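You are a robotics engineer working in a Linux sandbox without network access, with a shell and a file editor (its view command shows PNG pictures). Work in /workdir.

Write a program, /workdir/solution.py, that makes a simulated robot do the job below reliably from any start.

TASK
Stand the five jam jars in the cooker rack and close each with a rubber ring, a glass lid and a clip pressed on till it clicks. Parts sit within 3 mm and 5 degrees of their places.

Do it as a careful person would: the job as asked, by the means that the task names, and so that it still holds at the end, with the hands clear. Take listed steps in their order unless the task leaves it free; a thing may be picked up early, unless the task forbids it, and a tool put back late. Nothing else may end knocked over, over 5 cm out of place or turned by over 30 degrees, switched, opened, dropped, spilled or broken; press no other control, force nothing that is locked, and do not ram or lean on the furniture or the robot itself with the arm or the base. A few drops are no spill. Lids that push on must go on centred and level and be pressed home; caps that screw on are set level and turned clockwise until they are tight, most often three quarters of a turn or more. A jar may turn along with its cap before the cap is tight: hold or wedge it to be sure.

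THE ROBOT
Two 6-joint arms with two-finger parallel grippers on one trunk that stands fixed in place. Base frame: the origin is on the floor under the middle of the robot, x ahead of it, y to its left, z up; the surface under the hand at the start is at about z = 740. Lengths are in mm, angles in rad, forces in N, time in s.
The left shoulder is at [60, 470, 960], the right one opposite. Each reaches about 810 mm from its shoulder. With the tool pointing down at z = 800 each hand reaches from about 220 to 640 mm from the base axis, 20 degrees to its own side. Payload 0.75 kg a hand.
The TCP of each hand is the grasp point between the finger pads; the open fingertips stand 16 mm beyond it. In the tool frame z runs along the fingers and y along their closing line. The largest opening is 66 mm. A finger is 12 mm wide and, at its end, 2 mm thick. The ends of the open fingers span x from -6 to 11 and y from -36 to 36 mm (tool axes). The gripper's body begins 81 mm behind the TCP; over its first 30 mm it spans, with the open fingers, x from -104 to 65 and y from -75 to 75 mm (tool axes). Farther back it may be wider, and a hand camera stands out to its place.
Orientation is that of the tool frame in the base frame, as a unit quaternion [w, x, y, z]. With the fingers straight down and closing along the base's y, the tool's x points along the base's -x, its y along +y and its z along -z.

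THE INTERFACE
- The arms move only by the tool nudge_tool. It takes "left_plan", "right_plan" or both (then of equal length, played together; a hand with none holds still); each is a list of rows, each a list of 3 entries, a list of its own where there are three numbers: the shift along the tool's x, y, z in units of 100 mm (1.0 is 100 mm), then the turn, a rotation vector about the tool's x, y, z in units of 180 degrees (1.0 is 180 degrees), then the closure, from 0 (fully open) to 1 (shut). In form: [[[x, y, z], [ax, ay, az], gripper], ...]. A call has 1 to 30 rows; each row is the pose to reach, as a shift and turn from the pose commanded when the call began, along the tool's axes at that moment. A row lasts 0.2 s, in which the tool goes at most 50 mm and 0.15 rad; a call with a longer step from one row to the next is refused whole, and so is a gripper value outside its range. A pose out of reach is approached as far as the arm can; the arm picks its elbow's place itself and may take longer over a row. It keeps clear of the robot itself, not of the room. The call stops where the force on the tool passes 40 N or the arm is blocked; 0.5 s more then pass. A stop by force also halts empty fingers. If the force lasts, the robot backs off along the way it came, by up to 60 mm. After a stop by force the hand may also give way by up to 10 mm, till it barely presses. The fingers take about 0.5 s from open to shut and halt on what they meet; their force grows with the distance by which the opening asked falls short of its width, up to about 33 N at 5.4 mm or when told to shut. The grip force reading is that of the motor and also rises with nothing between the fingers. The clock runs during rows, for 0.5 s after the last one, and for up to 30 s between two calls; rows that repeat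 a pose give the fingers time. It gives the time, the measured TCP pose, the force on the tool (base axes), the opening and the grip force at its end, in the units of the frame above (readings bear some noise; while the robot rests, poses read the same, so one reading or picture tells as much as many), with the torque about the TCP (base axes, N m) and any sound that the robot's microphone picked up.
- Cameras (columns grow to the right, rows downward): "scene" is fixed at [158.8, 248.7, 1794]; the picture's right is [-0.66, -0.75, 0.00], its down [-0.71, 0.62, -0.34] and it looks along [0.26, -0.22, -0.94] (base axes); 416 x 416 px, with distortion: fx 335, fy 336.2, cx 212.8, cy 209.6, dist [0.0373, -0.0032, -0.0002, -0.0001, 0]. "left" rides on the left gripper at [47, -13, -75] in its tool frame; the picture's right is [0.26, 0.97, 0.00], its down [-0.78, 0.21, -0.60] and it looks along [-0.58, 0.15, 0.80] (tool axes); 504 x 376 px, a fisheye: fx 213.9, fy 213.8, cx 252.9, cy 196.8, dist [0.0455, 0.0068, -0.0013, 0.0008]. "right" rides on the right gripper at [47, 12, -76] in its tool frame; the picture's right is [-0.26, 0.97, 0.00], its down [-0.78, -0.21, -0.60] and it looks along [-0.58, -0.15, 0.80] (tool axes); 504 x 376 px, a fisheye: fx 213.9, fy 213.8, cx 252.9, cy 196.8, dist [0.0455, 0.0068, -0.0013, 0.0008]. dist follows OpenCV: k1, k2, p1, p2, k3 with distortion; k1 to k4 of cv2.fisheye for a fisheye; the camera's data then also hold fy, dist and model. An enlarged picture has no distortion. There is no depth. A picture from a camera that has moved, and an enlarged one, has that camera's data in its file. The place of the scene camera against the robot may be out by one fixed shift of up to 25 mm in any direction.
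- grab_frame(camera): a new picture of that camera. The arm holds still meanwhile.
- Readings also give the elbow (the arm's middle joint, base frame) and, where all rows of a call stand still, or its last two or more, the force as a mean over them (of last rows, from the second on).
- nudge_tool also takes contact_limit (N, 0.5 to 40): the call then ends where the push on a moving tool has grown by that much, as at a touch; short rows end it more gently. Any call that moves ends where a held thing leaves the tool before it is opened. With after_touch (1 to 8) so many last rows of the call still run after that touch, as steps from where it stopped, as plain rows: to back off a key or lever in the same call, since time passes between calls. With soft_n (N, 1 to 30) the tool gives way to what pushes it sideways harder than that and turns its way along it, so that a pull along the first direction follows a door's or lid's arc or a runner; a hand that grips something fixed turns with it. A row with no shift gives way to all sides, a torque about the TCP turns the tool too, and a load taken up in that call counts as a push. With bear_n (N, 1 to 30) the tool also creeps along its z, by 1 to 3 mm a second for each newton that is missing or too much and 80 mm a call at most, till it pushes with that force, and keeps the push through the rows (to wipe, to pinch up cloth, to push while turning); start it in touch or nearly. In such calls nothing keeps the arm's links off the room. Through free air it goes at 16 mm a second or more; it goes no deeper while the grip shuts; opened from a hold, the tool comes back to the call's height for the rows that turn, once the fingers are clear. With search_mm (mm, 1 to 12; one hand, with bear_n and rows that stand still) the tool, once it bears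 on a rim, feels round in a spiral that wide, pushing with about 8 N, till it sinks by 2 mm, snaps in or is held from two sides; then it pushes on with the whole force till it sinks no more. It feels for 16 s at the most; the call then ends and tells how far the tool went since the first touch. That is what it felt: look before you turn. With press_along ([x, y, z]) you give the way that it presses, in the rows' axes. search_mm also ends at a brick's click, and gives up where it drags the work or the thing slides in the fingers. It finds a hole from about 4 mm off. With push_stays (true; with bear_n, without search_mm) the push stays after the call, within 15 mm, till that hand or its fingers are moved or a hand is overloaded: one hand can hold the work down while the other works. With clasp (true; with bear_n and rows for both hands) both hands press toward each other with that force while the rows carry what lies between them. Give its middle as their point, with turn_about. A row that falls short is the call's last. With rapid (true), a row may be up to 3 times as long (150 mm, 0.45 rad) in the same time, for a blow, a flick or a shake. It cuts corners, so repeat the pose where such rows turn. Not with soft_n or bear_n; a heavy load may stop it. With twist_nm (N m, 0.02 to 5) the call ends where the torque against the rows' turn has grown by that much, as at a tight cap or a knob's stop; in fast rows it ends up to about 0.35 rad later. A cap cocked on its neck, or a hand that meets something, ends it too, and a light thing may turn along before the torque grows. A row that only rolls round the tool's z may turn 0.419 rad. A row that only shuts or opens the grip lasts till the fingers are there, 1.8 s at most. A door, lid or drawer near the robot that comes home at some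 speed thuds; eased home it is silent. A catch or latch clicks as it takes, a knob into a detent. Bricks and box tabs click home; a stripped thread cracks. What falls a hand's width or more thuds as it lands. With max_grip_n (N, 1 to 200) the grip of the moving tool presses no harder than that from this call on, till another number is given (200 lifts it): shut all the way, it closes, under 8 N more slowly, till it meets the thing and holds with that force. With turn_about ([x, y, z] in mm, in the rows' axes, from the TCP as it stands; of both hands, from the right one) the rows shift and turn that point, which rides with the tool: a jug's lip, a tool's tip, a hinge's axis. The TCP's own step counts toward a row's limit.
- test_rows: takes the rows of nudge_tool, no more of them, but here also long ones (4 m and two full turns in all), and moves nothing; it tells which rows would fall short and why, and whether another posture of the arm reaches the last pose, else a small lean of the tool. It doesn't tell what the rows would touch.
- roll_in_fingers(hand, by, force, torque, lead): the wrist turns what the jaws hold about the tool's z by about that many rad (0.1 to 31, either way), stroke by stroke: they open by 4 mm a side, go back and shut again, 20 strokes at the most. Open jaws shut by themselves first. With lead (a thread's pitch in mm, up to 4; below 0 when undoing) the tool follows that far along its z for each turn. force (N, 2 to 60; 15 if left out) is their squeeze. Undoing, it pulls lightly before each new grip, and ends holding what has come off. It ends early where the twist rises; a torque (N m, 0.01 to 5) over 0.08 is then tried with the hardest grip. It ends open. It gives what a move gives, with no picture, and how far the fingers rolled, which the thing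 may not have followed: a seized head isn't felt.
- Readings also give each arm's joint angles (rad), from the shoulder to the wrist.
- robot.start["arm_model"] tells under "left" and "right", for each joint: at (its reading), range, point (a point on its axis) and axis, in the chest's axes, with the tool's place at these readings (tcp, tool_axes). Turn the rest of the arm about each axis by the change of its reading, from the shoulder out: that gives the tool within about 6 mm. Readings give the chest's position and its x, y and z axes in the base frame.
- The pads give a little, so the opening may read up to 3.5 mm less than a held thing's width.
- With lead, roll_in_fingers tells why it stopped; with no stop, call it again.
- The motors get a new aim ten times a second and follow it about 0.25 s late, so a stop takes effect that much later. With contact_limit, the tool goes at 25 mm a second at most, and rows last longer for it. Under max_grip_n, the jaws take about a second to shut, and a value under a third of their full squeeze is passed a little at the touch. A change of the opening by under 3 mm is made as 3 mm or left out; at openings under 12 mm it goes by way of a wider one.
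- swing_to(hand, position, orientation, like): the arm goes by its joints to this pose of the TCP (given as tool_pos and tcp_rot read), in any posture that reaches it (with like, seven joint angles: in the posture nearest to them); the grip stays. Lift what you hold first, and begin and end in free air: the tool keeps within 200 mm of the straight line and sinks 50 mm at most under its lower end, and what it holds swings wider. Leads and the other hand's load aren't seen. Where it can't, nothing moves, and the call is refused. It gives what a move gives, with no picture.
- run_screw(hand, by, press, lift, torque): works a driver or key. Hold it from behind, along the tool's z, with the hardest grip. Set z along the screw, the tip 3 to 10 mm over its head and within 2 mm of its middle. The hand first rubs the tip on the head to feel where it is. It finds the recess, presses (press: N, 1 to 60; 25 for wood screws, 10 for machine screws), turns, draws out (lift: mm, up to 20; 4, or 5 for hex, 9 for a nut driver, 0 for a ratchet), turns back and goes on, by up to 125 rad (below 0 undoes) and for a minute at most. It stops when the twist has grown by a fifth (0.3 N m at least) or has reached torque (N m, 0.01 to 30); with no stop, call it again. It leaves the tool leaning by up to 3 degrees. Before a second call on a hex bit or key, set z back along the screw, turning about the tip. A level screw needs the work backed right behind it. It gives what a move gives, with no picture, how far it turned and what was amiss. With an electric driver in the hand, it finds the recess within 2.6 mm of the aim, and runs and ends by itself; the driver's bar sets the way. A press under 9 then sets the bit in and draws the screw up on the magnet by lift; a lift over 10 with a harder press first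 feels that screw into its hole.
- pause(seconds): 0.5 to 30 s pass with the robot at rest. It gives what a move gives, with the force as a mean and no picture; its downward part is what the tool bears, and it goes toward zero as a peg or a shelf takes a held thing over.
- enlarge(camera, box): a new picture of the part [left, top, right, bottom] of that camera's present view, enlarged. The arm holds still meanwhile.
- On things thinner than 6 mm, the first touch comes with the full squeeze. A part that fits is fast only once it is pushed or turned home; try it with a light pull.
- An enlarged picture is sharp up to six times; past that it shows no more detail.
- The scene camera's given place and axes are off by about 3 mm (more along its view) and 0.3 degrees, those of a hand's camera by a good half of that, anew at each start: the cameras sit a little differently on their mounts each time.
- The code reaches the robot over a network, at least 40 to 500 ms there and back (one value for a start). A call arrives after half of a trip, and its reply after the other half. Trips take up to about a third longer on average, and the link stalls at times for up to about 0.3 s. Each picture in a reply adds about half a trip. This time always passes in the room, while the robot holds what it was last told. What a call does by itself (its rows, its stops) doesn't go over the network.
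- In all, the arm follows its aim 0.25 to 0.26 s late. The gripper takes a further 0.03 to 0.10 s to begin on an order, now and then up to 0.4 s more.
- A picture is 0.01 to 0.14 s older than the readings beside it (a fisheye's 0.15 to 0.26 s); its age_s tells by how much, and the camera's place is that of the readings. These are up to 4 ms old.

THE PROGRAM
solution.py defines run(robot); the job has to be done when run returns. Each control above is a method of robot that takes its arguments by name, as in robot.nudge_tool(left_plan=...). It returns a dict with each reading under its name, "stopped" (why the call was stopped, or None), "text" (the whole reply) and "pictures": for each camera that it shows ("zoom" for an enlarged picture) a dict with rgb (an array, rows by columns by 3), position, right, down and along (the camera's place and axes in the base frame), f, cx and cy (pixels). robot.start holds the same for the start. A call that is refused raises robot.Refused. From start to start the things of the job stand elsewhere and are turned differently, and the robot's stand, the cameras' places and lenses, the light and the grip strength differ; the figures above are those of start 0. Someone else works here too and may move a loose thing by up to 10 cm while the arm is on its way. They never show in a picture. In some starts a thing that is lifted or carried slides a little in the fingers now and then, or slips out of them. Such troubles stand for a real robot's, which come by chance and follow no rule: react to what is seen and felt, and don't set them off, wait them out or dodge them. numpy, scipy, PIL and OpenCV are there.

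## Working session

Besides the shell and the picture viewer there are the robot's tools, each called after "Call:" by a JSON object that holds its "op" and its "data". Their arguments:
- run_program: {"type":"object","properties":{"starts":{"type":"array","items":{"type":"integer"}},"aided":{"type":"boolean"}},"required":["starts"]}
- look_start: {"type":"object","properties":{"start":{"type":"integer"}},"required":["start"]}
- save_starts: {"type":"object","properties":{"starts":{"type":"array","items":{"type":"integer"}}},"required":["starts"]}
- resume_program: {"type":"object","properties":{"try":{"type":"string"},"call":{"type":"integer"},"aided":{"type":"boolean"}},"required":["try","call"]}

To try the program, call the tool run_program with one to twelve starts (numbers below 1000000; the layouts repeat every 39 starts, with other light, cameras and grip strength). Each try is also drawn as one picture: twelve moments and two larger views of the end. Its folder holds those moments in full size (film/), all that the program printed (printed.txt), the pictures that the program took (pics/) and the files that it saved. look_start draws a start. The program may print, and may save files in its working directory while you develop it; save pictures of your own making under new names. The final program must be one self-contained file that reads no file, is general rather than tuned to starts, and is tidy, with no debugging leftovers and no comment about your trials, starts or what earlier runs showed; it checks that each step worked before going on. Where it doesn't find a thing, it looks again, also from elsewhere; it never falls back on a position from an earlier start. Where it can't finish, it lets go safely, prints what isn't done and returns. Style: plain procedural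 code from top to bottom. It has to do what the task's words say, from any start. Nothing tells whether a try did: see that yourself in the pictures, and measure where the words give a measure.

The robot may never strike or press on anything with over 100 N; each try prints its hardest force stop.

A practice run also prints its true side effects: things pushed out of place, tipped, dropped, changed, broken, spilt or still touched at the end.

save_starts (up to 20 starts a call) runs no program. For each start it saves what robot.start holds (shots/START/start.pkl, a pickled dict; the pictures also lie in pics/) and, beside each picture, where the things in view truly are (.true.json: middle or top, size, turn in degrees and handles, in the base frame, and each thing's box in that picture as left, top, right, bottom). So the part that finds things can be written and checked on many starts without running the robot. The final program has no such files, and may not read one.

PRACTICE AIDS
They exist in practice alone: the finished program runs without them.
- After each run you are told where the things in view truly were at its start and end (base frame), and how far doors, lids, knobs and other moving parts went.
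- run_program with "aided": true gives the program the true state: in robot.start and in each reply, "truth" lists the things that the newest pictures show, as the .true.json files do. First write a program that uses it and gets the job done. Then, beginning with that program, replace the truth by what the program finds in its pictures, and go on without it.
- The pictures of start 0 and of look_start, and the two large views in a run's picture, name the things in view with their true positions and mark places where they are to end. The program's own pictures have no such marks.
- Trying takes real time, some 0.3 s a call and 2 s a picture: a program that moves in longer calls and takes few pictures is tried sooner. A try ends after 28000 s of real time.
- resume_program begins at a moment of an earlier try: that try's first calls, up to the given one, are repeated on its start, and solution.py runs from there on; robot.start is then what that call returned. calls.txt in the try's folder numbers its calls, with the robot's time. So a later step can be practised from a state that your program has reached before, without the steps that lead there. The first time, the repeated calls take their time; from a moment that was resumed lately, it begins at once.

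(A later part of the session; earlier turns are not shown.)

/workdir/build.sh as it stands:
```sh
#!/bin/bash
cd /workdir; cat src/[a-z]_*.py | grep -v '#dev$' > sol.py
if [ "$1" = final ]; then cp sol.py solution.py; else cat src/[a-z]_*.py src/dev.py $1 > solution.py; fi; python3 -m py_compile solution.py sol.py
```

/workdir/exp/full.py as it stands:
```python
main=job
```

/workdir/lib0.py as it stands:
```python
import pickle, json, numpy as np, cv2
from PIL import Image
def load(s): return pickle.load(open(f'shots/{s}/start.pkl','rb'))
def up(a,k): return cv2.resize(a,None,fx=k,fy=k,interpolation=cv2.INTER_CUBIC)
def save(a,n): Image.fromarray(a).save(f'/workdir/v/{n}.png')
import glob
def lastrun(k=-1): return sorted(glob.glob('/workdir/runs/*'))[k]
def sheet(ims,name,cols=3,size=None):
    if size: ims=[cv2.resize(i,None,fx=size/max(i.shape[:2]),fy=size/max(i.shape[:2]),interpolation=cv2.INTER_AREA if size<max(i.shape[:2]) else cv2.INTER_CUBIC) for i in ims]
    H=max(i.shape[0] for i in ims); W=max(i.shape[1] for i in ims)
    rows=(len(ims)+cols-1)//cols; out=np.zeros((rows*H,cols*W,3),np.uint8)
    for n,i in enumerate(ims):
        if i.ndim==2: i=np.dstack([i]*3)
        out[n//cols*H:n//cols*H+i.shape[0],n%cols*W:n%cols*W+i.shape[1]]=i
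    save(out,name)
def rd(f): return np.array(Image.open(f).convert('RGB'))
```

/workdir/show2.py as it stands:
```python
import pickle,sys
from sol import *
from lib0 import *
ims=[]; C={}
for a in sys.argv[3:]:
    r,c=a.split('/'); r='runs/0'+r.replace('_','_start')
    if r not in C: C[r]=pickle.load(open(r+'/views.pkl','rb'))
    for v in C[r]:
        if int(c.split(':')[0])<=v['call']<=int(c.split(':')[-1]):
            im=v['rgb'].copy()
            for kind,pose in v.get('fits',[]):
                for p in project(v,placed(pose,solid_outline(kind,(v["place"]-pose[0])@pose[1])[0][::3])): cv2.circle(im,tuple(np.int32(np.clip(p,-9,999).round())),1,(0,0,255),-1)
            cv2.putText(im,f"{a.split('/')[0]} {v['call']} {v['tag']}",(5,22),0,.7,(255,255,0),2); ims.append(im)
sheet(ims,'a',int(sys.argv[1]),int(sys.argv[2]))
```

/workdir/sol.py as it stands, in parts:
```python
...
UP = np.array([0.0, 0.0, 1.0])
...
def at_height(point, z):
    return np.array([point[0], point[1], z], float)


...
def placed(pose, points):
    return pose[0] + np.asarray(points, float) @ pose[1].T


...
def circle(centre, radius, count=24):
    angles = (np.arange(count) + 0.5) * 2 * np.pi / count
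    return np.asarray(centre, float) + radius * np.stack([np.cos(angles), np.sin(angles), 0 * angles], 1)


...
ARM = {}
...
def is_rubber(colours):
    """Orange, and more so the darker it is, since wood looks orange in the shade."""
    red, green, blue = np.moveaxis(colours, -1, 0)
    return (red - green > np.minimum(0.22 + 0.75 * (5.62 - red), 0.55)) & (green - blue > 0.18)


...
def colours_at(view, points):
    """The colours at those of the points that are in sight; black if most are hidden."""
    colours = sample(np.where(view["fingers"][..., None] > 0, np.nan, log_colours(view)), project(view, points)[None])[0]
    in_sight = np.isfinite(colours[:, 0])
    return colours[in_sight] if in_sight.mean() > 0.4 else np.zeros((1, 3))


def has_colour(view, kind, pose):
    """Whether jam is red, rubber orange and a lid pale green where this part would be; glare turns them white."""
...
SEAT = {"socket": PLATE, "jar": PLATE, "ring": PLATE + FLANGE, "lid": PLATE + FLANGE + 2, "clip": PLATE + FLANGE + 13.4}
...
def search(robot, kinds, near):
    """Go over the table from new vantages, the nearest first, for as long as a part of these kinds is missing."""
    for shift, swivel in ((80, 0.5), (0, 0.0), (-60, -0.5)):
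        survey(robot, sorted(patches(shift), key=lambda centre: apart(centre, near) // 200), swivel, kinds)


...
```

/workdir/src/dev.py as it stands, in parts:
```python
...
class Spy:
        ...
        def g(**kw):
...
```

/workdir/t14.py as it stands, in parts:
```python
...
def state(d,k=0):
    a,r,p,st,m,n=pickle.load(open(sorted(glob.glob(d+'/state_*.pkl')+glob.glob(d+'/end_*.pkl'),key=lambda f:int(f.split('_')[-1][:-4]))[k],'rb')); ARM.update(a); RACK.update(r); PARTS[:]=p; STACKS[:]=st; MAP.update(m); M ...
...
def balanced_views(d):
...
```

View /workdir/v/a.png

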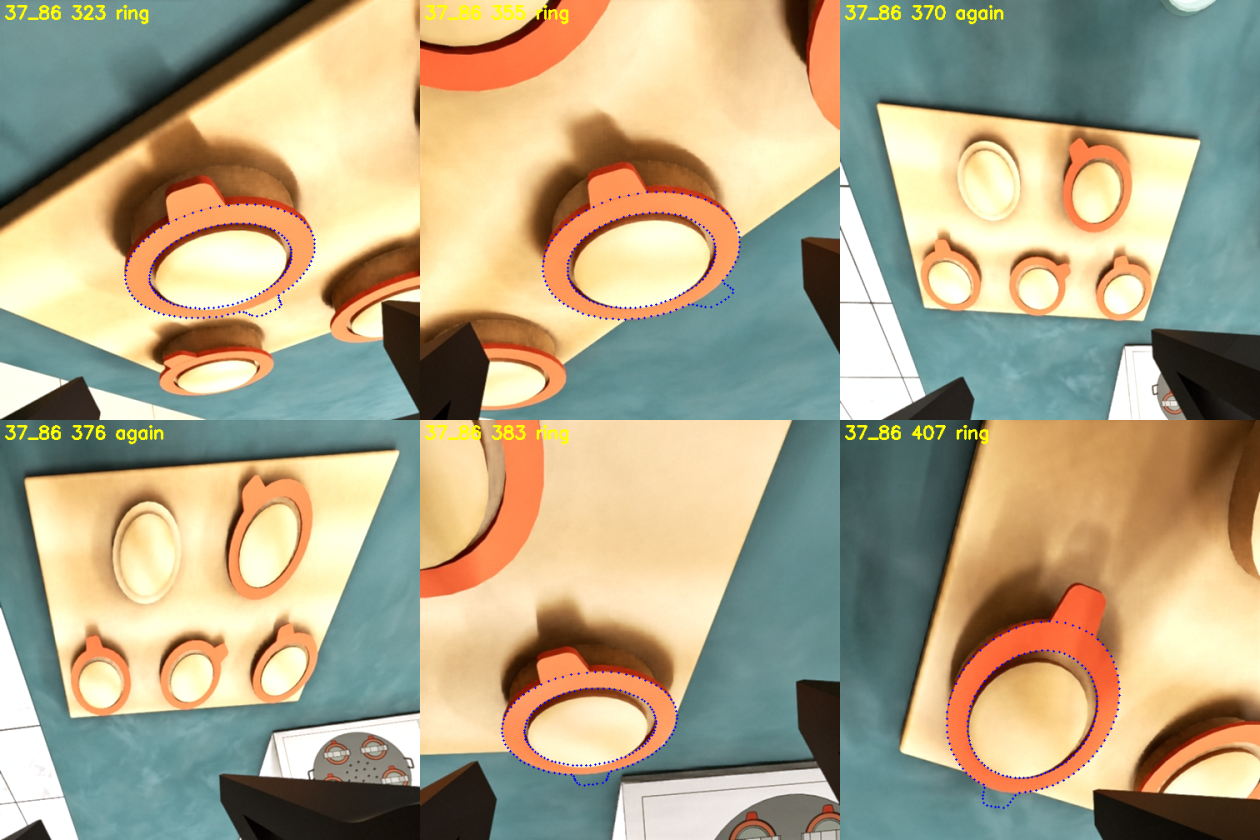

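```bash
cd /workdir && python3 show2.py 4 380 37_158/349 37_158/357 37_158/362 37_158/399 37_158/480 37_158/483 37_158/487:491 37_158/554 37_158/568 37_158/671 37_158/681
```

```text
(no output)
```

View /workdir/v/a.png

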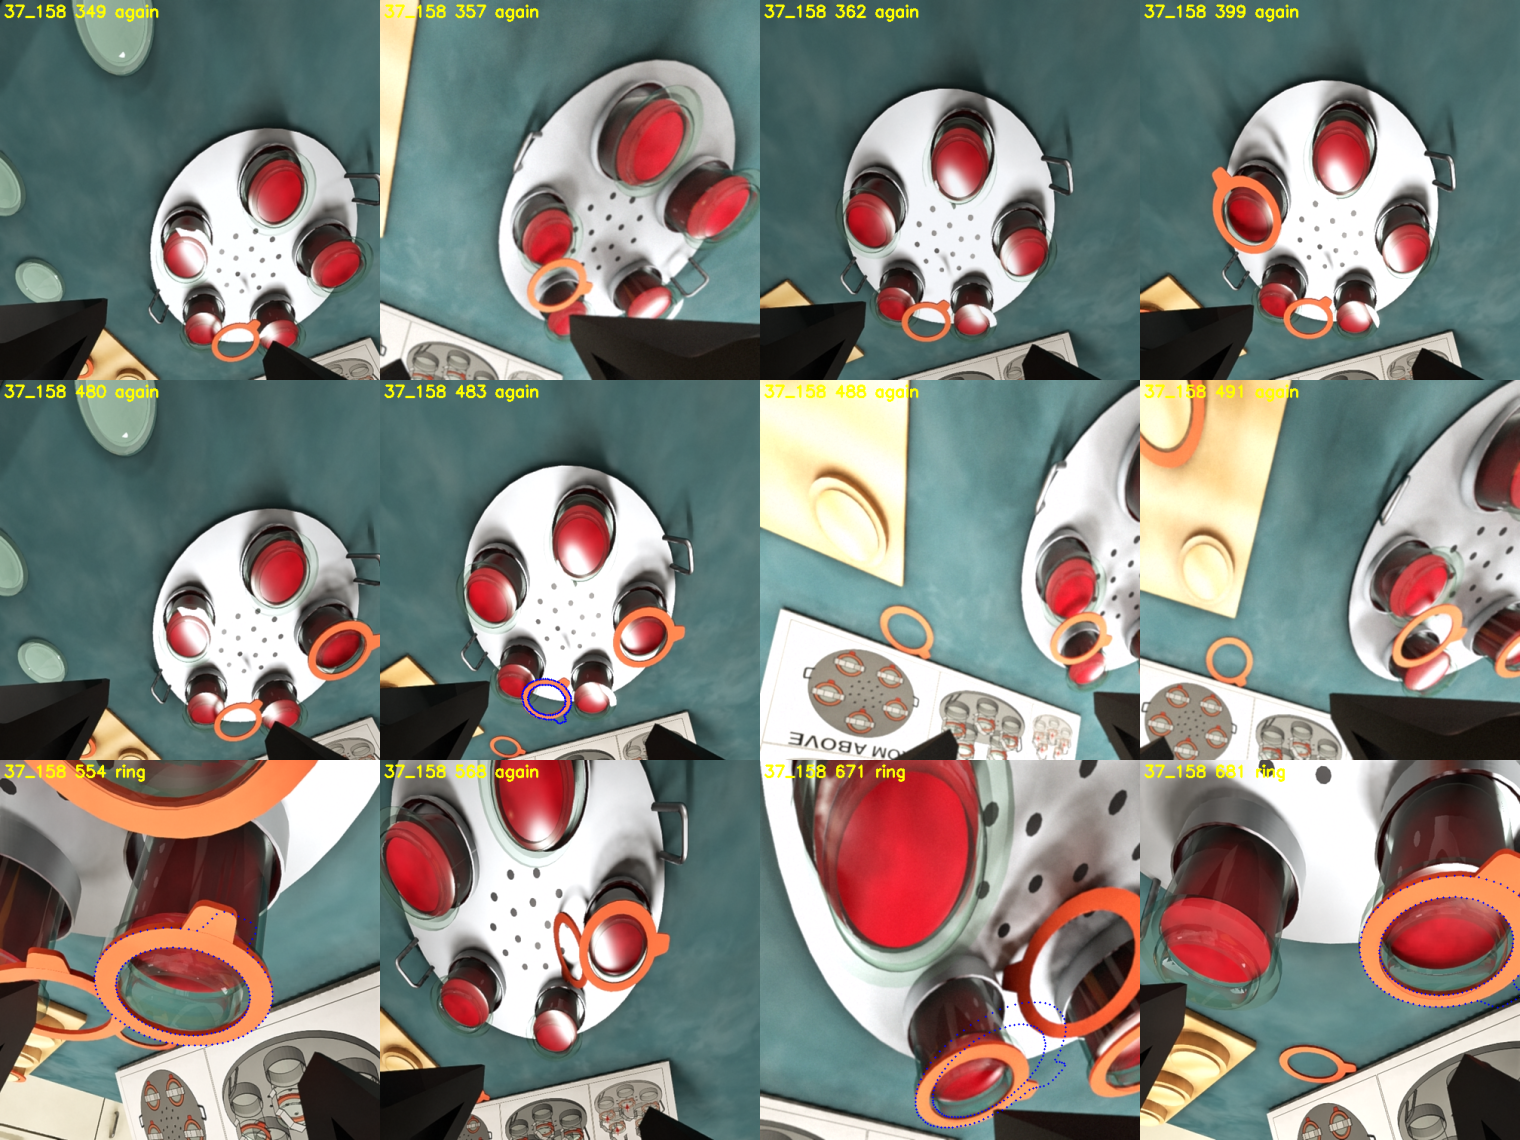

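```bash
cd /workdir && sed -n '/INJECT/,$p' runs/037_start96/out.txt | head -32 | cut -c1-150; echo; grep -n "INJECT" runs/037_start91/out.txt; tac runs/037_start91/out.txt | sed '/INJECT/q' | tac | grep -v "held\|under\|down\|press\|left clip" | head -50 | cut -c1-150
```

```text
[182] INJECT swing [639.2 323.4 917.3]
[183] TEXT heard: thud
[184] PUT FAILED 0.0
[192]   upset jar 0.78 [-27.2  15.7  22. ] deg [ 23.1  81.  -24. ]
[197] rack seen [-0.  -0.2  0. ] 0.11
[197] MOVE jar left 32 66 0.93 [594.2 210.9 740. ] -> [564.6   9.1 748. ] seat
[203]   sight jar 0.86 [-0.7  0.4 -0.7] deg [0. 0. 0.]
[210] grip jar 54.8 miss [ 1.8 -0.7  1.6] F [ 0.9 -0.2  3.2] 12.12
[216]   held jar 0.82 [-0.6 -0.1  0.3] deg [ 0.3  0.1 -0.7]
[216]   under socket 0.64 [ 0.1 -0.3  0. ] deg [0. 0. 0.]
[223] down True miss [ 0.8 -0.1  1.6] F [-1.5  2.   0. ] 54.8
[226]   sight jar 0.78 [ 1.2 -0.4  0.1] deg [  0.   0. -45.]
[226] MOVE jar left 20 66 0.25 [466.6 234.7 740. ] -> [434.7 -54.2 748. ] seat
[231]   sight jar 0.83 [-0.1 -0.8 -0.4] deg [0. 0. 0.]
[237] grip jar 54.8 miss [ 1.2 -0.9  0.1] F [-0.2  0.7  2.9] 12.44
[245]   held jar 0.9 [-1.4  0.2  0.3] deg [ 0.6  0.3 -0.3]
[245]   under socket 0.81 [-0.6 -0.2  0. ] deg [0. 0. 0.]
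[250] down True miss [-0.1  0.8  1.3] F [-2.2  2.7  2.6] 54.8
[253]   sight jar 0.8 [1.2 0.2 0.6] deg [  0.   0. -60.]
[253] MOVE jar left 20 66 0.22 [337.3 225.7 740. ] -> [502.5  73.4 748. ] seat
[258]   sight jar 0.81 [-0.8  0.4 -0.3] deg [0. 0. 0.]
[265] grip jar 54.8 miss [ 0.3 -0.4  0.3] F [ 0.9 -0.1  2.9] 12.79
[271]   held jar 0.89 [-1.2  0.4  0.6] deg [ 0.3  0.5 -0.1]
[271]   under socket 0.78 [ 0.5 -0.2  0. ] deg [0. 0. 0.]
[276] down True miss [ 0.5 -1.   1.3] F [0.6 0.3 4. ] 54.8
[279]   sight jar 0.79 [ 1.4 -1.2 -0.1] deg [  0.   0. -75.]
[279] NO MOVE jar [array([662.7, 306.3, 762. ])]
[284]   upset jar 0.79 [-26.5  14.   22.4] deg [ 22.6  81.  -23.6]
[289] rack seen [-0.2 -0.2  0. ] 0.09
[289] NO MOVE jar [array([662.2, 306.3, 762.4])]
[295]   upset jar 0.79 [-26.2  14.1  22.3] deg [ 21.1  81.5 -25.5]
[300] rack seen [ 0.  -0.3  0. ] -0.08

37:[263] INJECT swing [365.  230.4 891.5]
67:[370] INJECT rise [ 587.1 -251.8  803.5]
141:[611] INJECT swing [ 406.7 -155.2  884.5]
175:[765] INJECT down [ 419.7 -116.5  927. ]
[766] TEXT heard: thud
[767] PUT FAILED 0.0
[772]   upset clip 0.35 [ -6.8 -16.2  13.4] deg [-33.3  85.3  33.3]
[772]   sight clip 0.12 [-0.5 -1.  -0.8] deg [ 0.   0.  -2.7]
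[773]   upset clip 0.26 [-4.6 13.6 12.9] deg [ 35.6  86.1 -34.8]
[773]   sight clip 0.06 [-0.6  0.8 -0.3] deg [ 0.   0.  -2.1]
[776] rack seen [-0.1  0.2  0. ] -0.27
[780]   upset clip 0.49 [  5.4 -16.3  13.9] deg [-33.6  86.2  33.2]
[780]   sight clip 0.06 [-1.   0.2 -0.2] deg [ 0.   0.  -1.2]
[781]   upset clip 0.43 [16.1 -7.7 25.7] deg [ 50.2 -80.1  49.7]
[781]   sight clip 0.38 [-0.   3.8  2.3] deg [-8.8  1.1  1.7]
[785]   upset clip 0.6 [-3.1 -7.2 13. ] deg [-34.6  85.8  34.2]
[785]   sight clip 0.22 [-6.5 -4.6  0.6] deg [ 0.6 -3.8  1.5]
[789]   upset clip 0.35 [-10.7  -3.   13.6] deg [-20.6  87.7  20.8]
[789]   sight clip 0.18 [ 1.9 -2.4 -0.6] deg [ 0.   0.  -1.6]
[790]   upset clip 0.34 [29.5  2.7 36.1] deg [ 40.4 -95.3  31.5]
[790]   sight clip 0.0 [1.8 0.3 0.1] deg [0.  0.  0.3]
[813]   upset clip 0.27 [-2.6 13.4 13.3] deg [ 39.6  85.5 -38.3]
[813]   sight clip 0.02 [ 0.6 -0.  -0.1] deg [0.  0.  0.7]
[825]   upset clip 0.31 [ 6.7  5.6 13.3] deg [ 52.6  77.3 -53.5]
[825]   sight clip 0.02 [-0.8  0.1 -0.5] deg [ 0.   0.  -0.1]
[829]   upset clip 0.3 [18.  38.5 26. ] deg [  1.6 -91.    1.5]
[829]   sight clip 0.01 [-0.9 -0.7 -1. ] deg [0.  0.  0.6]
[838]   upset clip 0.24 [ 9.2 25.3 26.3] deg [ 10.4 -88.4  10.6]
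[838]   sight clip 0.08 [-1.7  2.8  2.6] deg [ 0.   0.  -1.8]
[847]   upset clip 0.36 [16.8  2.4 26.1] deg [-47.9 -81.1 -47.4]
[847]   sight clip 0.0 [ 1.4 -1.2  0.5] deg [ 0.   0.  -0.3]
[851]   upset clip 0.26 [-4.8 -2.  18.6] deg [-62.1 -86.2 -51.5]
[851]   sight clip 0.0 [-0.4  0.  -0.2] deg [0.  0.  0.2]
[866]   upset clip 0.38 [-14.   17.   13.2] deg [ 9.5 90.2 -9.4]
[866]   sight clip 0.12 [-0.3  1.2 -0.6] deg [0.  0.  0.2]
[867]   upset clip 0.37 [-21.8  16.1  13.8] deg [ 68.6  68.9 -69.4]
[867]   sight clip 0.01 [-1.6  0.1  0.1] deg [ 0.   0.  -0.1]
[871]   upset clip 0.35 [ 0.5 -9.1 13. ] deg [-33.7  84.7  34.1]
[871]   sight clip 0.14 [ 0.7 -2.7 -0.2] deg [0.  0.  1.3]
[875]   upset clip 0.5 [-11.3  -5.3  13.6] deg [-24.3  77.6  28.4]
[875]   sight clip 0.17 [ 2.6 -1.6 -0.5] deg [ 0.   0.  -0.8]
[879]   upset clip 0.39 [ 4.3 11.3 25.3] deg [-37.7 -84.5 -37.5]
[879]   sight clip 0.14 [ 2.  -0.5 -0.4] deg [ 0.   0.  -3.5]
[880]   upset clip 0.31 [ -7.1 -13.6  25.7] deg [-35.4 -72.1 -42.4]
[880]   sight clip 0.02 [-0.4 -0.4  0.1] deg [ 0.   0.  -0.6]
[886]   upset clip 0.37 [ 9.   6.9 25.3] deg [ 32.6 -86.3  32.3]
[886]   sight clip 0.06 [1.8 0.  0.2] deg [ 0.   0.  -2.7]
[899]   upset clip 0.35 [ 0.6 11.8 25.9] deg [ 23.7 -75.4  27.6]
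[899]   sight clip 0.04 [-1.4 -1.2  0.2] deg [0.  0.  1.3]
[930]   upset clip 0.23 [13.3 -2.4 13.7] deg [-67.5  68.5  69.3]
[930]   sight clip 0.01 [ 1.3 -0.1  0.9] deg [ 0.   0.  -0.2]
[942]   upset clip 0.21 [12.1  4.  14.7] deg [ 55.5  75.6 -56.7]
[942]   sight clip 0.01 [-0.7 -1.7 -0.6] deg [ 0.   0.  -1.3]
[954]   upset clip 0.0 [0. 0. 0.] deg [0. 0. 0.]
```

```bash
cd /workdir && for s in 118 173; do echo == $s; grep -B6 -A6 "force" runs/037_start$s/out.txt | cut -c1-200; done
```

```text
== 118
[532]   sight ring 1.02 [ 0.  -0.2  0.1] deg [0. 0. 0.]
[532]    cover 0.97 tilt 0.0
[535] rack seen [0.3 0.1 0. ] 0.11
[535] MOVE ring right 8 32 2.08 [ 314.  -331.4  741.8] -> [438.1 -82.3 808. ] seat
[539]   sight ring 1.02 [-0.4 -0.1 -0.9] deg [0. 0. 0.]
[539]    cover 0.97 tilt 0.0
[546] STOP stopped in row 1 (right hand): the force on the tool passed its limit at 40 N (the readings are from after the stop); the commanded pose is now the measured one
[546] grip ring 22.8 miss [1.7 2.1 4.7] F [-10.2  -4.5  24.3] 13.38
[546] NOT GRIPPED [1.7 2.1 4.7] F [-10.2  -4.5  24.3]
[553] stray 0.97 [ 319.5 -331.4  741.8]
[559]   sight ring 1.02 [-0.   0.3 -0. ] deg [0. 0. 0.]
[559]    cover 0.97 tilt 0.0
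[562] rack seen [0.3 0.2 0. ] 0.26
[562] MOVE ring right 8 32 2.29 [ 319.4 -331.1  741.8] -> [438.1 -82.3 808. ] seat
[566]   sight ring 1.02 [-0.2 -0.  -1.3] deg [0. 0. 0.]
[566]    cover 0.98 tilt 0.0
[575] STOP stopped in row 1 (right hand): the force on the tool passed its limit at 40 N (the readings are from after the stop); the commanded pose is now the measured one
[575] grip ring 0.0 miss [2.2 2.7 5.3] F [-12.9  -4.2  30.1] 13.55
[575] NOT GRIPPED [2.2 2.7 5.3] F [-12.9  -4.2  30.1]
[582] stray 0.97 [ 325.3 -329.5  742.6]
[588]   sight ring 1.02 [ 0.2  0.6 -1. ] deg [0. 0. 0.]
[588]    cover 0.97 tilt 0.0
[591] rack seen [0.1 0.2 0. ] 0.14
== 173
[490]   sight ring 1.02 [ 0.  -1.   0.7] deg [0. 0. 0.]
[490]    cover 0.98 tilt 0.0
[490] MOVE ring right 20 17 7.71 [ 568.1 -155.3  740.8] -> [ 350. -280.  740.] relay
[495]   sight ring 1.02 [-0.1 -0.3 -0.1] deg [0. 0. 0.]
[495]    cover 0.98 tilt 0.0
[502] grip ring 5.1 miss [2.2 0.9 2.6] F [-4.9 -2.5  3. ] 13.82
[503] STOP stopped in row 3 (right hand): the force on the tool passed its limit at 40 N (the readings are from after the stop); the commanded pose is now the measured one
[503] PUT FAILED 0.0
[510] stray 0.97 [ 569.7 -155.3  741.4]
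[516]   sight ring 1.02 [ 0.1 -0.1 -0.5] deg [0. 0. 0.]
[516]    cover 0.97 tilt 0.0
[519] rack seen [-0.1 -0.1  0. ] 0.06
[519] MOVE ring right 20 17 7.76 [ 569.8 -155.4  740.9] -> [ 350. -280.  740.] relay
```

```bash
cd /workdir && cat > lg.py <<'E'
import pickle,sys,numpy as np
np.set_printoptions(precision=1,suppress=True,linewidth=200)
for a in sys.argv[1:]:
    r,h,c=a.split('/'); lo,hi=map(int,c.split(':')); L=pickle.load(open('runs/0'+r.replace('_','_start')+'/log.pkl','rb')); h={'l':'left','r':'right'}[h]; print(a)
    for e in L:
        if lo<=e['call']<=hi: r=e['rep']; print(e['call'],e['n'][:5],np.array(r[h+'_tool_pos']),np.array(r[h+'_force']),r[h+'_finger_gap'],r['time'])
E
python3 lg.py 37_118/r/540:547 37_118/r/568:576 37_173/r/497:504; sed -n '/^\[591\]/,/MOVE lid/p' runs/037_start118/out.txt | head -20 | cut -c1-140; python3 show2.py 4 380 37_91/771:776 37_91/780 37_91/785 37_96/192 37_96/289
```

```text
37_118/r/540:547
540 nudge [ 293.9 -330.4  798.2] [ 0.4 -0.2  1.5] 32.1 770.4
541 nudge [ 294.4 -327.9  782.3] [0.8 0.4 2.3] 32.1 771.8
542 nudge [ 293.2 -329.   772. ] [0.5 0.  1.6] 32.1 773.5
543 nudge [ 293.4 -327.   763.4] [-0.7  0.2  1.9] 32.1 775.1
544 nudge [ 293.1 -327.5  762.1] [-1.8 -1.3  2.4] 32.1 776.4
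545 nudge [ 293.6 -327.5  756.9] [-9.7 -4.6 22.7] 32.1 778.0
546 nudge [ 295.3 -325.6  757.9] [0.8 0.6 1.9] 22.8 778.9
547 nudge [ 295.2 -325.8  757.8] [-0.4  1.2  0.7] 31.8 780.4
37_118/r/568:576
568 nudge [ 300.4 -326.9  782.3] [1.7 0.7 0.1] 31.8 810.8
569 nudge [ 299.9 -327.7  772.2] [0.9 0.1 1.4] 31.8 812.4
570 nudge [ 298.2 -326.6  763. ] [-1.9 -0.9  1.4] 31.8 814.1
571 nudge [ 299.5 -326.4  762.2] [-0.5 -0.4  2.1] 31.8 815.3
572 nudge [ 299.3 -326.4  761.5] [-1.1 -0.6  2.6] 31.8 816.5
573 nudge [ 299.5 -326.5  760.5] [-1.5  0.1  2.5] 31.8 817.8
574 nudge [ 299.1 -326.6  756.8] [-10.9  -3.6  28.1] 31.1 819.2
575 nudge [ 301.4 -324.3  758.1] [-2.1 -0.5  6.4] 0.0 820.6
576 nudge [ 301.3 -324.1  758. ] [-1.5 -1.   1.4] 32.1 822.0
37_173/r/497:504
497 nudge [ 579.5 -199.5  780. ] [-4.3 -1.8  0.2] 16.9 668.6
498 nudge [ 581.  -199.5  772. ] [-0.1  1.   1.6] 16.9 670.2
499 nudge [ 579.3 -199.9  762.9] [-5.9 -2.   1.5] 16.9 671.8
500 nudge [ 580.3 -199.7  762.3] [-3.2 -1.3  2. ] 16.9 673.0
501 nudge [ 582.5 -199.   757.3] [-1.9  0.   2.3] 16.9 674.3
502 nudge [ 582.5 -198.8  757.3] [-5.4 -3.7  3.2] 5.1 675.7
503 nudge [ 583.  -198.   764.9] [-6.2 -2.   1. ] 0.0 676.7
504 nudge [ 582.  -198.4  764.7] [-2.1 -1.1  0.3] 16.9 678.9
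[591] rack seen [0.1 0.2 0. ] 0.14
[591] MOVE ring right -12 32 2.62 [ 325.5 -328.9  741.6] -> [438.1 -82.3 808. ] seat
[595]   sight ring 1.02 [-0.3 -0.  -0.9] deg [0. 0. 0.]
[595]    cover 0.98 tilt 0.0
[603] grip ring 11.9 miss [ 0.  -1.4  2.3] F [-3.7 -2.2 12.6] 13.0
[609]   held ring 0.81 [-1.4 -0.9  0.3] deg [ 0.2  0.  -0.8]
[609]   under jar 0.56 [-3.4  0.3  0. ] deg [0. 0. 0.]
[614] down True miss [-0.7  0.4 -0.1] F [-0.5 -0.4  2.2] 11.8
[618]   sight ring 0.96 [0.1 0.7 3.2] deg [-4.1 -8.6  0.1]
[618]    cover 0.98 tilt 9.52
[618] MOVE ring right 8 32 1.07 [434.8 -81.3 811.2] -> [438.1 -82.3 808. ] seat
[623]   sight ring 0.96 [-0.3 -0.   0.5] deg [-4.  -8.4  0. ]
[623]    cover 0.98 tilt 9.29
[630] grip ring 12.2 miss [-1.2 -1.4 -1.1] F [-1.7 -2.5  2.7] 12.21
[636]   held ring 0.78 [-0.9 -0.9  0.2] deg [ 0.4 -0.6 -2.4]
[636]   under jar 0.67 [-1.7 -1.4  0. ] deg [0. 0. 0.]
[642] down True miss [-0.6  0.3 -0.4] F [ 0.5 -0.1  1.3] 12.0
[646]   sight ring 1.02 [-0.8  0.1  0.1] deg [0. 0. 0.]
[646]    cover 0.98 tilt 0.0
[646] kept state
```

View /workdir/v/a.png

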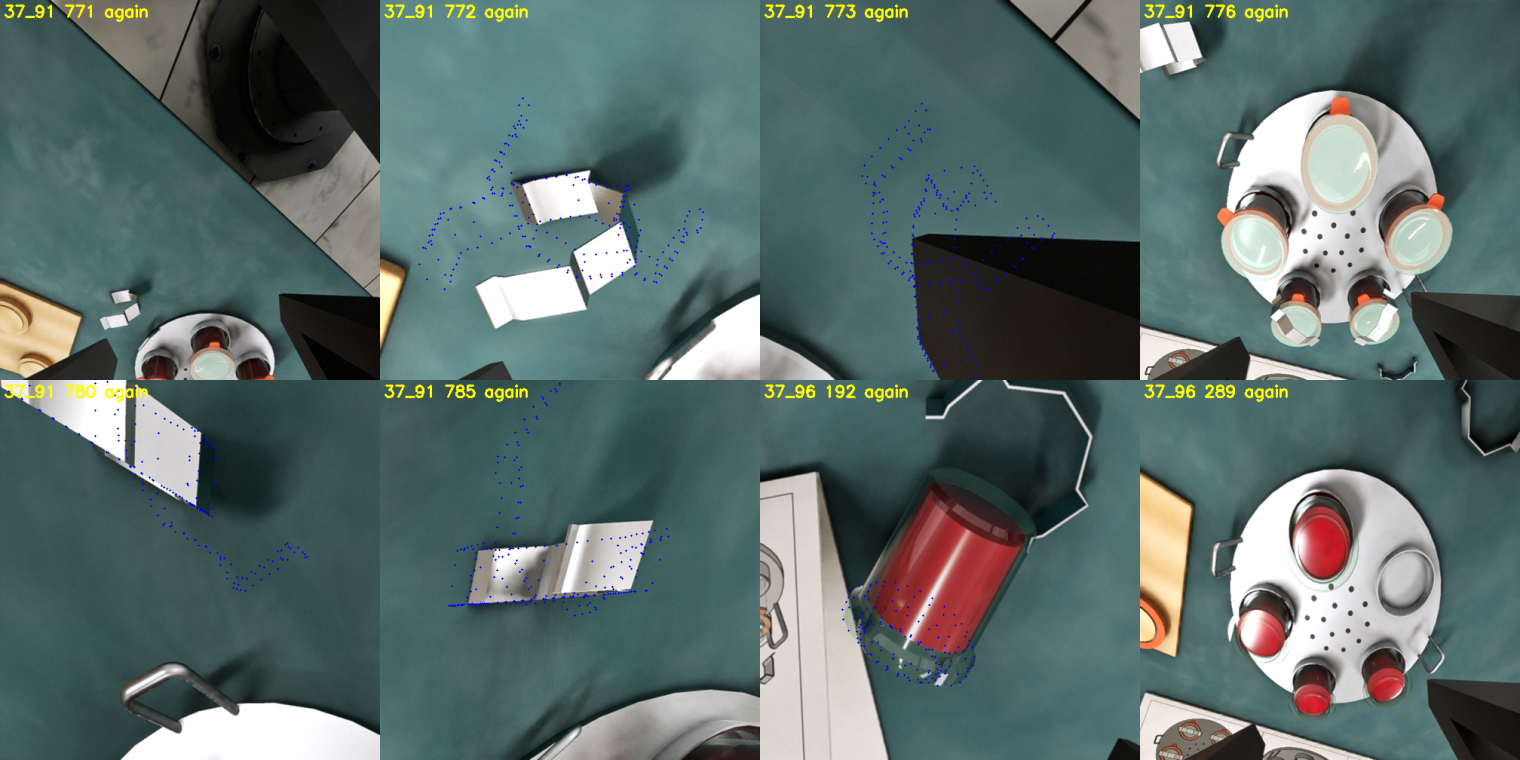

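```bash
cd /workdir && cat > t59.py <<'E'
import glob,re,numpy as np
np.set_printoptions(precision=1,suppress=True,linewidth=200)
R=[]
for f in sorted(glob.glob('runs/02[789]*/out.txt')+glob.glob('runs/03[7-9]*/out.txt')+glob.glob('runs/0[4-9]*/out.txt')):
    for blk in re.split(r'(?=\[\d+\] MOVE)',open(f).read()):
        m=re.match(r'\[(\d+)\] MOVE ring (\w+) (-?\d+) 32 \S+ \[(.*?)\]',blk); g=re.search(r'grip ring (\S+) miss \[(.*?)\] F \[(.*?)\] (\S+)',blk)
        if not(m and g) or 'INJECT' in blk: continue
        z=float(m[4].split()[2]); src='table' if z<750 else 'stand' if z<770 else 'jar'
        res='lost' if 'left the tool' in blk or 'PUT FAILED 0.0' in blk else 'nogrip' if 'NOT GRIP' in blk else 'tilt' if re.search(r'tilt (?!0\.0)',blk.split('down')[-1]) and 'down' in blk else 'ok'
        R.append((f[5:-8],int(m[1]),m[2],int(m[3]),src,float(g[1]),float(g[4]),np.array(g[2].split(),float),res))
import collections
G=collections.defaultdict(list)
for r in R: G[r[2],r[4],r[3]].append(r)
for k in sorted(G):
    rs=G[k]; ok=[r for r in rs if r[5]>8 and r[5]<16]
    print(k,len(rs),'gap %.1f+-%.1f'%(np.mean([r[5] for r in ok]),np.std([r[5] for r in ok])),'pred %.1f'%np.mean([r[6] for r in ok]),'missz %.1f'%np.mean([r[7][2] for r in ok]),dict(collections.Counter(r[8] for r in rs)))
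for lo,hi in ((8,10.5),(10.5,11),(11,11.5),(11.5,12),(12,12.5),(12.5,16)): print(lo,dict(collections.Counter(r[8] for r in R if lo<=r[5]<hi)))
for r in R:
    if r[8] in('lost','nogrip'): print(r)
E
python3 t59.py
```

```text
('left', 'jar', 20) 7 gap 12.0+-0.5 pred 12.7 missz -0.1 {'ok': 6, 'lost': 1}
('left', 'jar', 32) 9 gap 11.2+-0.4 pred 12.7 missz 0.0 {'lost': 2, 'ok': 4, 'tilt': 2, 'nogrip': 1}
('left', 'table', 32) 1 gap 11.4+-0.0 pred 12.4 missz 2.4 {'ok': 1}
('right', 'jar', 8) 1 gap 12.2+-0.0 pred 12.2 missz -1.1 {'ok': 1}
('right', 'jar', 20) 2 gap 12.4+-0.0 pred 12.8 missz -0.6 {'ok': 2}
('right', 'jar', 43) 1 gap 11.2+-0.0 pred 12.2 missz -0.8 {'ok': 1}
('right', 'stand', 8) 33 gap 12.4+-0.2 pred 12.8 missz -0.3 {'ok': 33}
('right', 'stand', 20) 41 gap 12.3+-0.3 pred 13.0 missz -0.2 {'ok': 39, 'tilt': 2}
('right', 'stand', 32) 18 gap 12.1+-0.3 pred 13.1 missz 0.5 {'ok': 14, 'lost': 1, 'nogrip': 2, 'tilt': 1}
('right', 'stand', 43) 4 gap 12.2+-0.1 pred 13.1 missz -0.5 {'ok': 4}
('right', 'table', -12) 2 gap 11.9+-0.0 pred 13.1 missz 2.1 {'lost': 1, 'tilt': 1}
('right', 'table', 0) 1 gap 12.4+-0.0 pred 13.0 missz 2.1 {'ok': 1}
('right', 'table', 8) 3 gap 11.6+-0.0 pred 12.0 missz 2.4 {'nogrip': 2, 'ok': 1}
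('right', 'table', 20) 1 gap 12.5+-0.0 pred 12.7 missz 0.9 {'ok': 1}
('right', 'table', 32) 1 gap 11.6+-0.0 pred 13.1 missz 2.5 {'ok': 1}
8 {}
10.5 {'tilt': 1}
11 {'lost': 2, 'ok': 6, 'tilt': 1}
11.5 {'ok': 17, 'tilt': 1, 'lost': 1}
12 {'ok': 51, 'lost': 2, 'tilt': 2}
12.5 {'ok': 35, 'tilt': 1}
('029_start42', 360, 'left', 32, 'jar', 11.0, 12.54, array([-0.1, -1.5,  1. ]), 'lost')
('029_start42', 416, 'right', 32, 'stand', 12.2, 13.57, array([1.7, 1.3, 1. ]), 'lost')
('029_start47', 307, 'right', 32, 'stand', 0.0, 13.22, array([2.6, 2.1, 4.2]), 'nogrip')
('037_start118', 506, 'right', -12, 'table', 12.0, 13.24, array([1.5, 2.7, 2. ]), 'lost')
('037_start118', 535, 'right', 8, 'table', 22.8, 13.38, array([1.7, 2.1, 4.7]), 'nogrip')
('037_start118', 562, 'right', 8, 'table', 0.0, 13.55, array([2.2, 2.7, 5.3]), 'nogrip')
('037_start158', 328, 'left', 20, 'jar', 11.6, 12.6, array([-0.6, -0.2, -2.3]), 'lost')
('037_start158', 456, 'left', 32, 'jar', 11.1, 12.56, array([-0.8, -0.3, -0.9]), 'lost')
('037_start158', 549, 'left', 32, 'jar', 0.0, 13.76, array([ 2.6, -1.2,  2. ]), 'nogrip')
('037_start86', 348, 'right', 32, 'stand', 0.0, 12.86, array([2.2, 2.8, 1.7]), 'nogrip')
```

```bash
cd /workdir && grep -ln "max_grip" exp/*.py src_old*/*.py runs/*/solution.py 2>/dev/null | head; grep -h "max_grip" runs/*/solution.py | sort | uniq -c | cut -c1-220 | head; python3 - <<'E'
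import pickle,numpy as np,re,glob
np.set_printoptions(precision=1,suppress=True,linewidth=200)
for d,h,lo,hi in (('029_start42','left',372,382),('029_start42','right',428,436),('037_start158','left',341,345),('037_start158','left',470,476),('037_start158','left',532,546),('037_start158','left',620,634),('037_start158','left',770,782),('037_start118','right',517,525)):
    L=pickle.load(open(f'runs/{d}/log.pkl','rb')); print(d,[(e['call'],e['n'][0],e['rep'][h+'_finger_gap'],e['rep'][h+'_grasp_force']) for e in L if lo<=e['call']<=hi])
E
```

```text
runs/020_start6/solution.py
runs/021_start6/solution.py
      2     return send(robot, hand, [ARM[hand]["sent"]] * 3, [closure] * 3, max_grip_n=force)
029_start42 [(372, 'n', 31.5, 0.2), (373, 'n', 31.5, 0.0), (374, 'n', 11.0, 32.3), (375, 'n', 0.0, 25.5), (376, 'n', 31.9, 0.0), (377, 'n', 31.9, 0.1), (378, 'n', 66.1, 0.0), (379, 's', 66.1, 0.2), (380, 'n', 66.1, 0.1), (382, 's', 66.1, 0.1)]
029_start42 [(428, 'n', 31.9, 0.1), (429, 'n', 31.9, 0.2), (430, 'n', 31.9, 0.0), (431, 'n', 12.2, 33.2), (432, 'n', 12.2, 32.9), (433, 'n', 0.0, 25.3), (434, 'n', 31.9, 0.1), (435, 'n', 66.1, 0.0), (436, 'n', 66.1, 0.1)]
037_start158 [(341, 'n', 11.6, 32.7), (342, 'n', 11.6, 33.3), (343, 'n', 11.6, 33.2), (344, 's', 0.0, 25.9), (345, 'n', 32.0, 0.0)]
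037_start158 [(470, 'n', 11.1, 33.0), (471, 'n', 11.1, 32.5), (472, 'n', 11.1, 33.2), (473, 's', 11.1, 33.1), (474, 'n', 11.1, 33.1), (475, 's', 0.0, 25.4), (476, 'n', 32.0, 0.1)]
037_start158 [(532, 'n', 10.5, 33.5), (533, 'n', 10.4, 32.8), (534, 'n', 10.4, 33.6), (535, 's', 10.4, 32.8), (536, 'n', 10.4, 32.8), (537, 's', 10.4, 33.7), (538, 'n', 10.4, 33.3), (539, 'n', 10.4, 32.9), (541, 'n', 10.4, 33.4), (542, 'n', 10.4, 32.5), (543, 'n', 10.4, 32.9), (544, 'n', 10.4, 32.6), (545, 'n', 10.0, 33.2), (546, 'n', 32.1, 0.0)]
037_start158 [(620, 'n', 11.1, 32.5), (621, 'n', 11.1, 32.6), (622, 'n', 11.1, 32.8), (623, 's', 11.1, 33.5), (624, 'n', 11.1, 33.4), (625, 's', 11.1, 33.1), (626, 'n', 11.1, 32.5), (627, 'n', 11.1, 33.1), (629, 'n', 11.1, 33.1), (630, 'n', 11.1, 32.5), (631, 'n', 11.1, 33.1), (632, 'n', 11.1, 33.5), (633, 'n', 10.9, 32.6), (634, 'n', 32.0, 0.1)]
037_start158 [(770, 'n', 11.1, 33.0), (771, 'n', 11.1, 33.3), (772, 'n', 11.1, 32.5), (773, 's', 11.1, 33.2), (774, 'n', 11.1, 33.0), (775, 'n', 11.1, 33.1), (777, 'n', 11.1, 32.8), (778, 'n', 11.1, 33.2), (779, 'n', 11.1, 33.3), (780, 'n', 11.1, 32.8), (781, 'n', 11.1, 32.8), (782, 'n', 32.0, 0.1)]
037_start118 [(517, 'n', 31.2, 0.0), (518, 'n', 12.0, 30.4), (519, 'n', 12.0, 29.9), (520, 'n', 0.0, 22.1), (521, 'n', 32.1, 0.1), (522, 'n', 32.1, 0.1), (523, 'n', 65.9, 0.0), (524, 's', 65.9, 0.0), (525, 'n', 65.9, 0.2)]
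```

```bash
cd /workdir && ./build.sh exp/full.py && cat > t60.py <<'E'
import pickle,glob,collections
from sol import *
from t14 import state,balanced_views
np.set_printoptions(precision=2,suppress=True,linewidth=200)
S=collections.defaultdict(list)
for d in sorted(glob.glob('runs/037*')+glob.glob('runs/029*')):
    state(d,0); 
    if '029' in d:
        for a in ARM.values(): a.pop('balance',None)
    for v in balanced_views(d):
        for what,kind,pose,q,e in v.get('notes',[]):
            if what=='under' and kind!='socket':
                v['fingers']=np.float32(v['fingers'])
                z=SEAT['ring']; ring=is_rubber(colours_at(v,circle(at_height(pose[0],z+2),24.6))).mean()
                c=colours_at(v, placed(pose, np.vstack([circle(10 * UP, r) for r in (8, 16, 23)])))
                S[kind].append((ring,has_colour(v,kind,pose),q,np.median(c[:,0]-c[:,1]),d[5:],v['call']))
for k,r in S.items():
    print(k,len(r),'has',np.mean([x[1] for x in r]),'ring share',np.percentile([x[0] for x in r],[0,2,10,50,90,98,100]),'r-g',np.percentile([x[3] for x in r],[0,2,10,50,90,98,100]),'q',np.percentile([x[2] for x in r],[0,2,10,50]))
    print([(round(x[0],2),round(x[2],2),x[4],x[5]) for x in r if not x[1]][:20])
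E
OMP_NUM_THREADS=1 timeout 550 python3 t60.py
```

```text
jar 108 has 0.6666666666666666 ring share [0.   0.   0.   0.08 0.18 0.21 0.33] r-g [0.   0.15 0.23 0.4  0.58 0.74 1.61] q [0.56 0.62 0.68 0.8 ]
[(np.float64(0.09), 0.75, '029_start39', 384), (np.float64(0.09), 0.7, '029_start39', 410), (np.float64(0.0), 0.79, '029_start40', 374), (np.float64(0.0), 0.77, '029_start40', 400), (np.float64(0.0), 0.74, '029_start41', 438), (np.float64(0.17), 0.69, '029_start42', 595), (np.float64(0.08), 0.64, '029_start43', 591), (np.float64(0.0), 0.74, '029_start43', 617), (np.float64(0.0), 0.78, '029_start43', 646), (np.float64(0.08), 0.72, '029_start44', 412), (np.float64(0.0), 0.8, '029_start44', 438), (np.float64(0.0), 0.8, '029_start47', 502), (np.float64(0.08), 0.71, '029_start53', 349), (np.float64(0.08), 0.77, '029_start53', 378), (np.float64(0.0), 0.8, '029_start53', 404), (np.float64(0.0), 0.81, '029_start56', 304), (np.float64(0.0), 0.75, '029_start56', 331), (np.float64(0.08), 0.72, '029_start56', 357), (np.float64(0.08), 0.75, '029_start56', 384), (np.float64(0.08), 0.78, '029_start56', 410)]
ring 101 has 0.1782178217821782 ring share [0.   0.   0.42 0.5  0.62 0.83 1.  ] r-g [-0.15 -0.13 -0.11 -0.07  0.01  0.12  0.46] q [0.41 0.44 0.54 0.77]
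[(np.float64(0.58), 0.8, '029_start39', 472), (np.float64(0.54), 0.78, '029_start39', 496), (np.float64(0.5), 0.69, '029_start39', 521), (np.float64(0.46), 0.78, '029_start39', 547), (np.float64(0.54), 0.76, '029_start40', 464), (np.float64(0.54), 0.71, '029_start40', 491), (np.float64(0.46), 0.71, '029_start40', 518), (np.float64(0.46), 0.63, '029_start40', 544), (np.float64(0.5), 0.86, '029_start40', 568), (np.float64(0.54), 0.86, '029_start41', 465), (np.float64(0.54), 0.76, '029_start41', 517), (np.float64(0.46), 0.5, '029_start41', 541), (np.float64(0.46), 0.74, '029_start41', 565), (np.float64(0.5), 0.85, '029_start42', 621), (np.float64(0.58), 0.94, '029_start42', 714), (np.float64(0.46), 0.42, '029_start43', 674), (np.float64(0.46), 0.57, '029_start43', 698), (np.float64(0.58), 0.65, '029_start43', 725), (np.float64(0.46), 0.81, '029_start44', 547), (np.float64(0.46), 0.81, '029_start44', 571)]
lid 94 has 1.0 ring share [0.   0.   0.   0.   0.   0.04 0.08] r-g [-0.15 -0.14 -0.13 -0.1  -0.08 -0.07 -0.04] q [0.52 0.58 0.66 0.83]
[]
```

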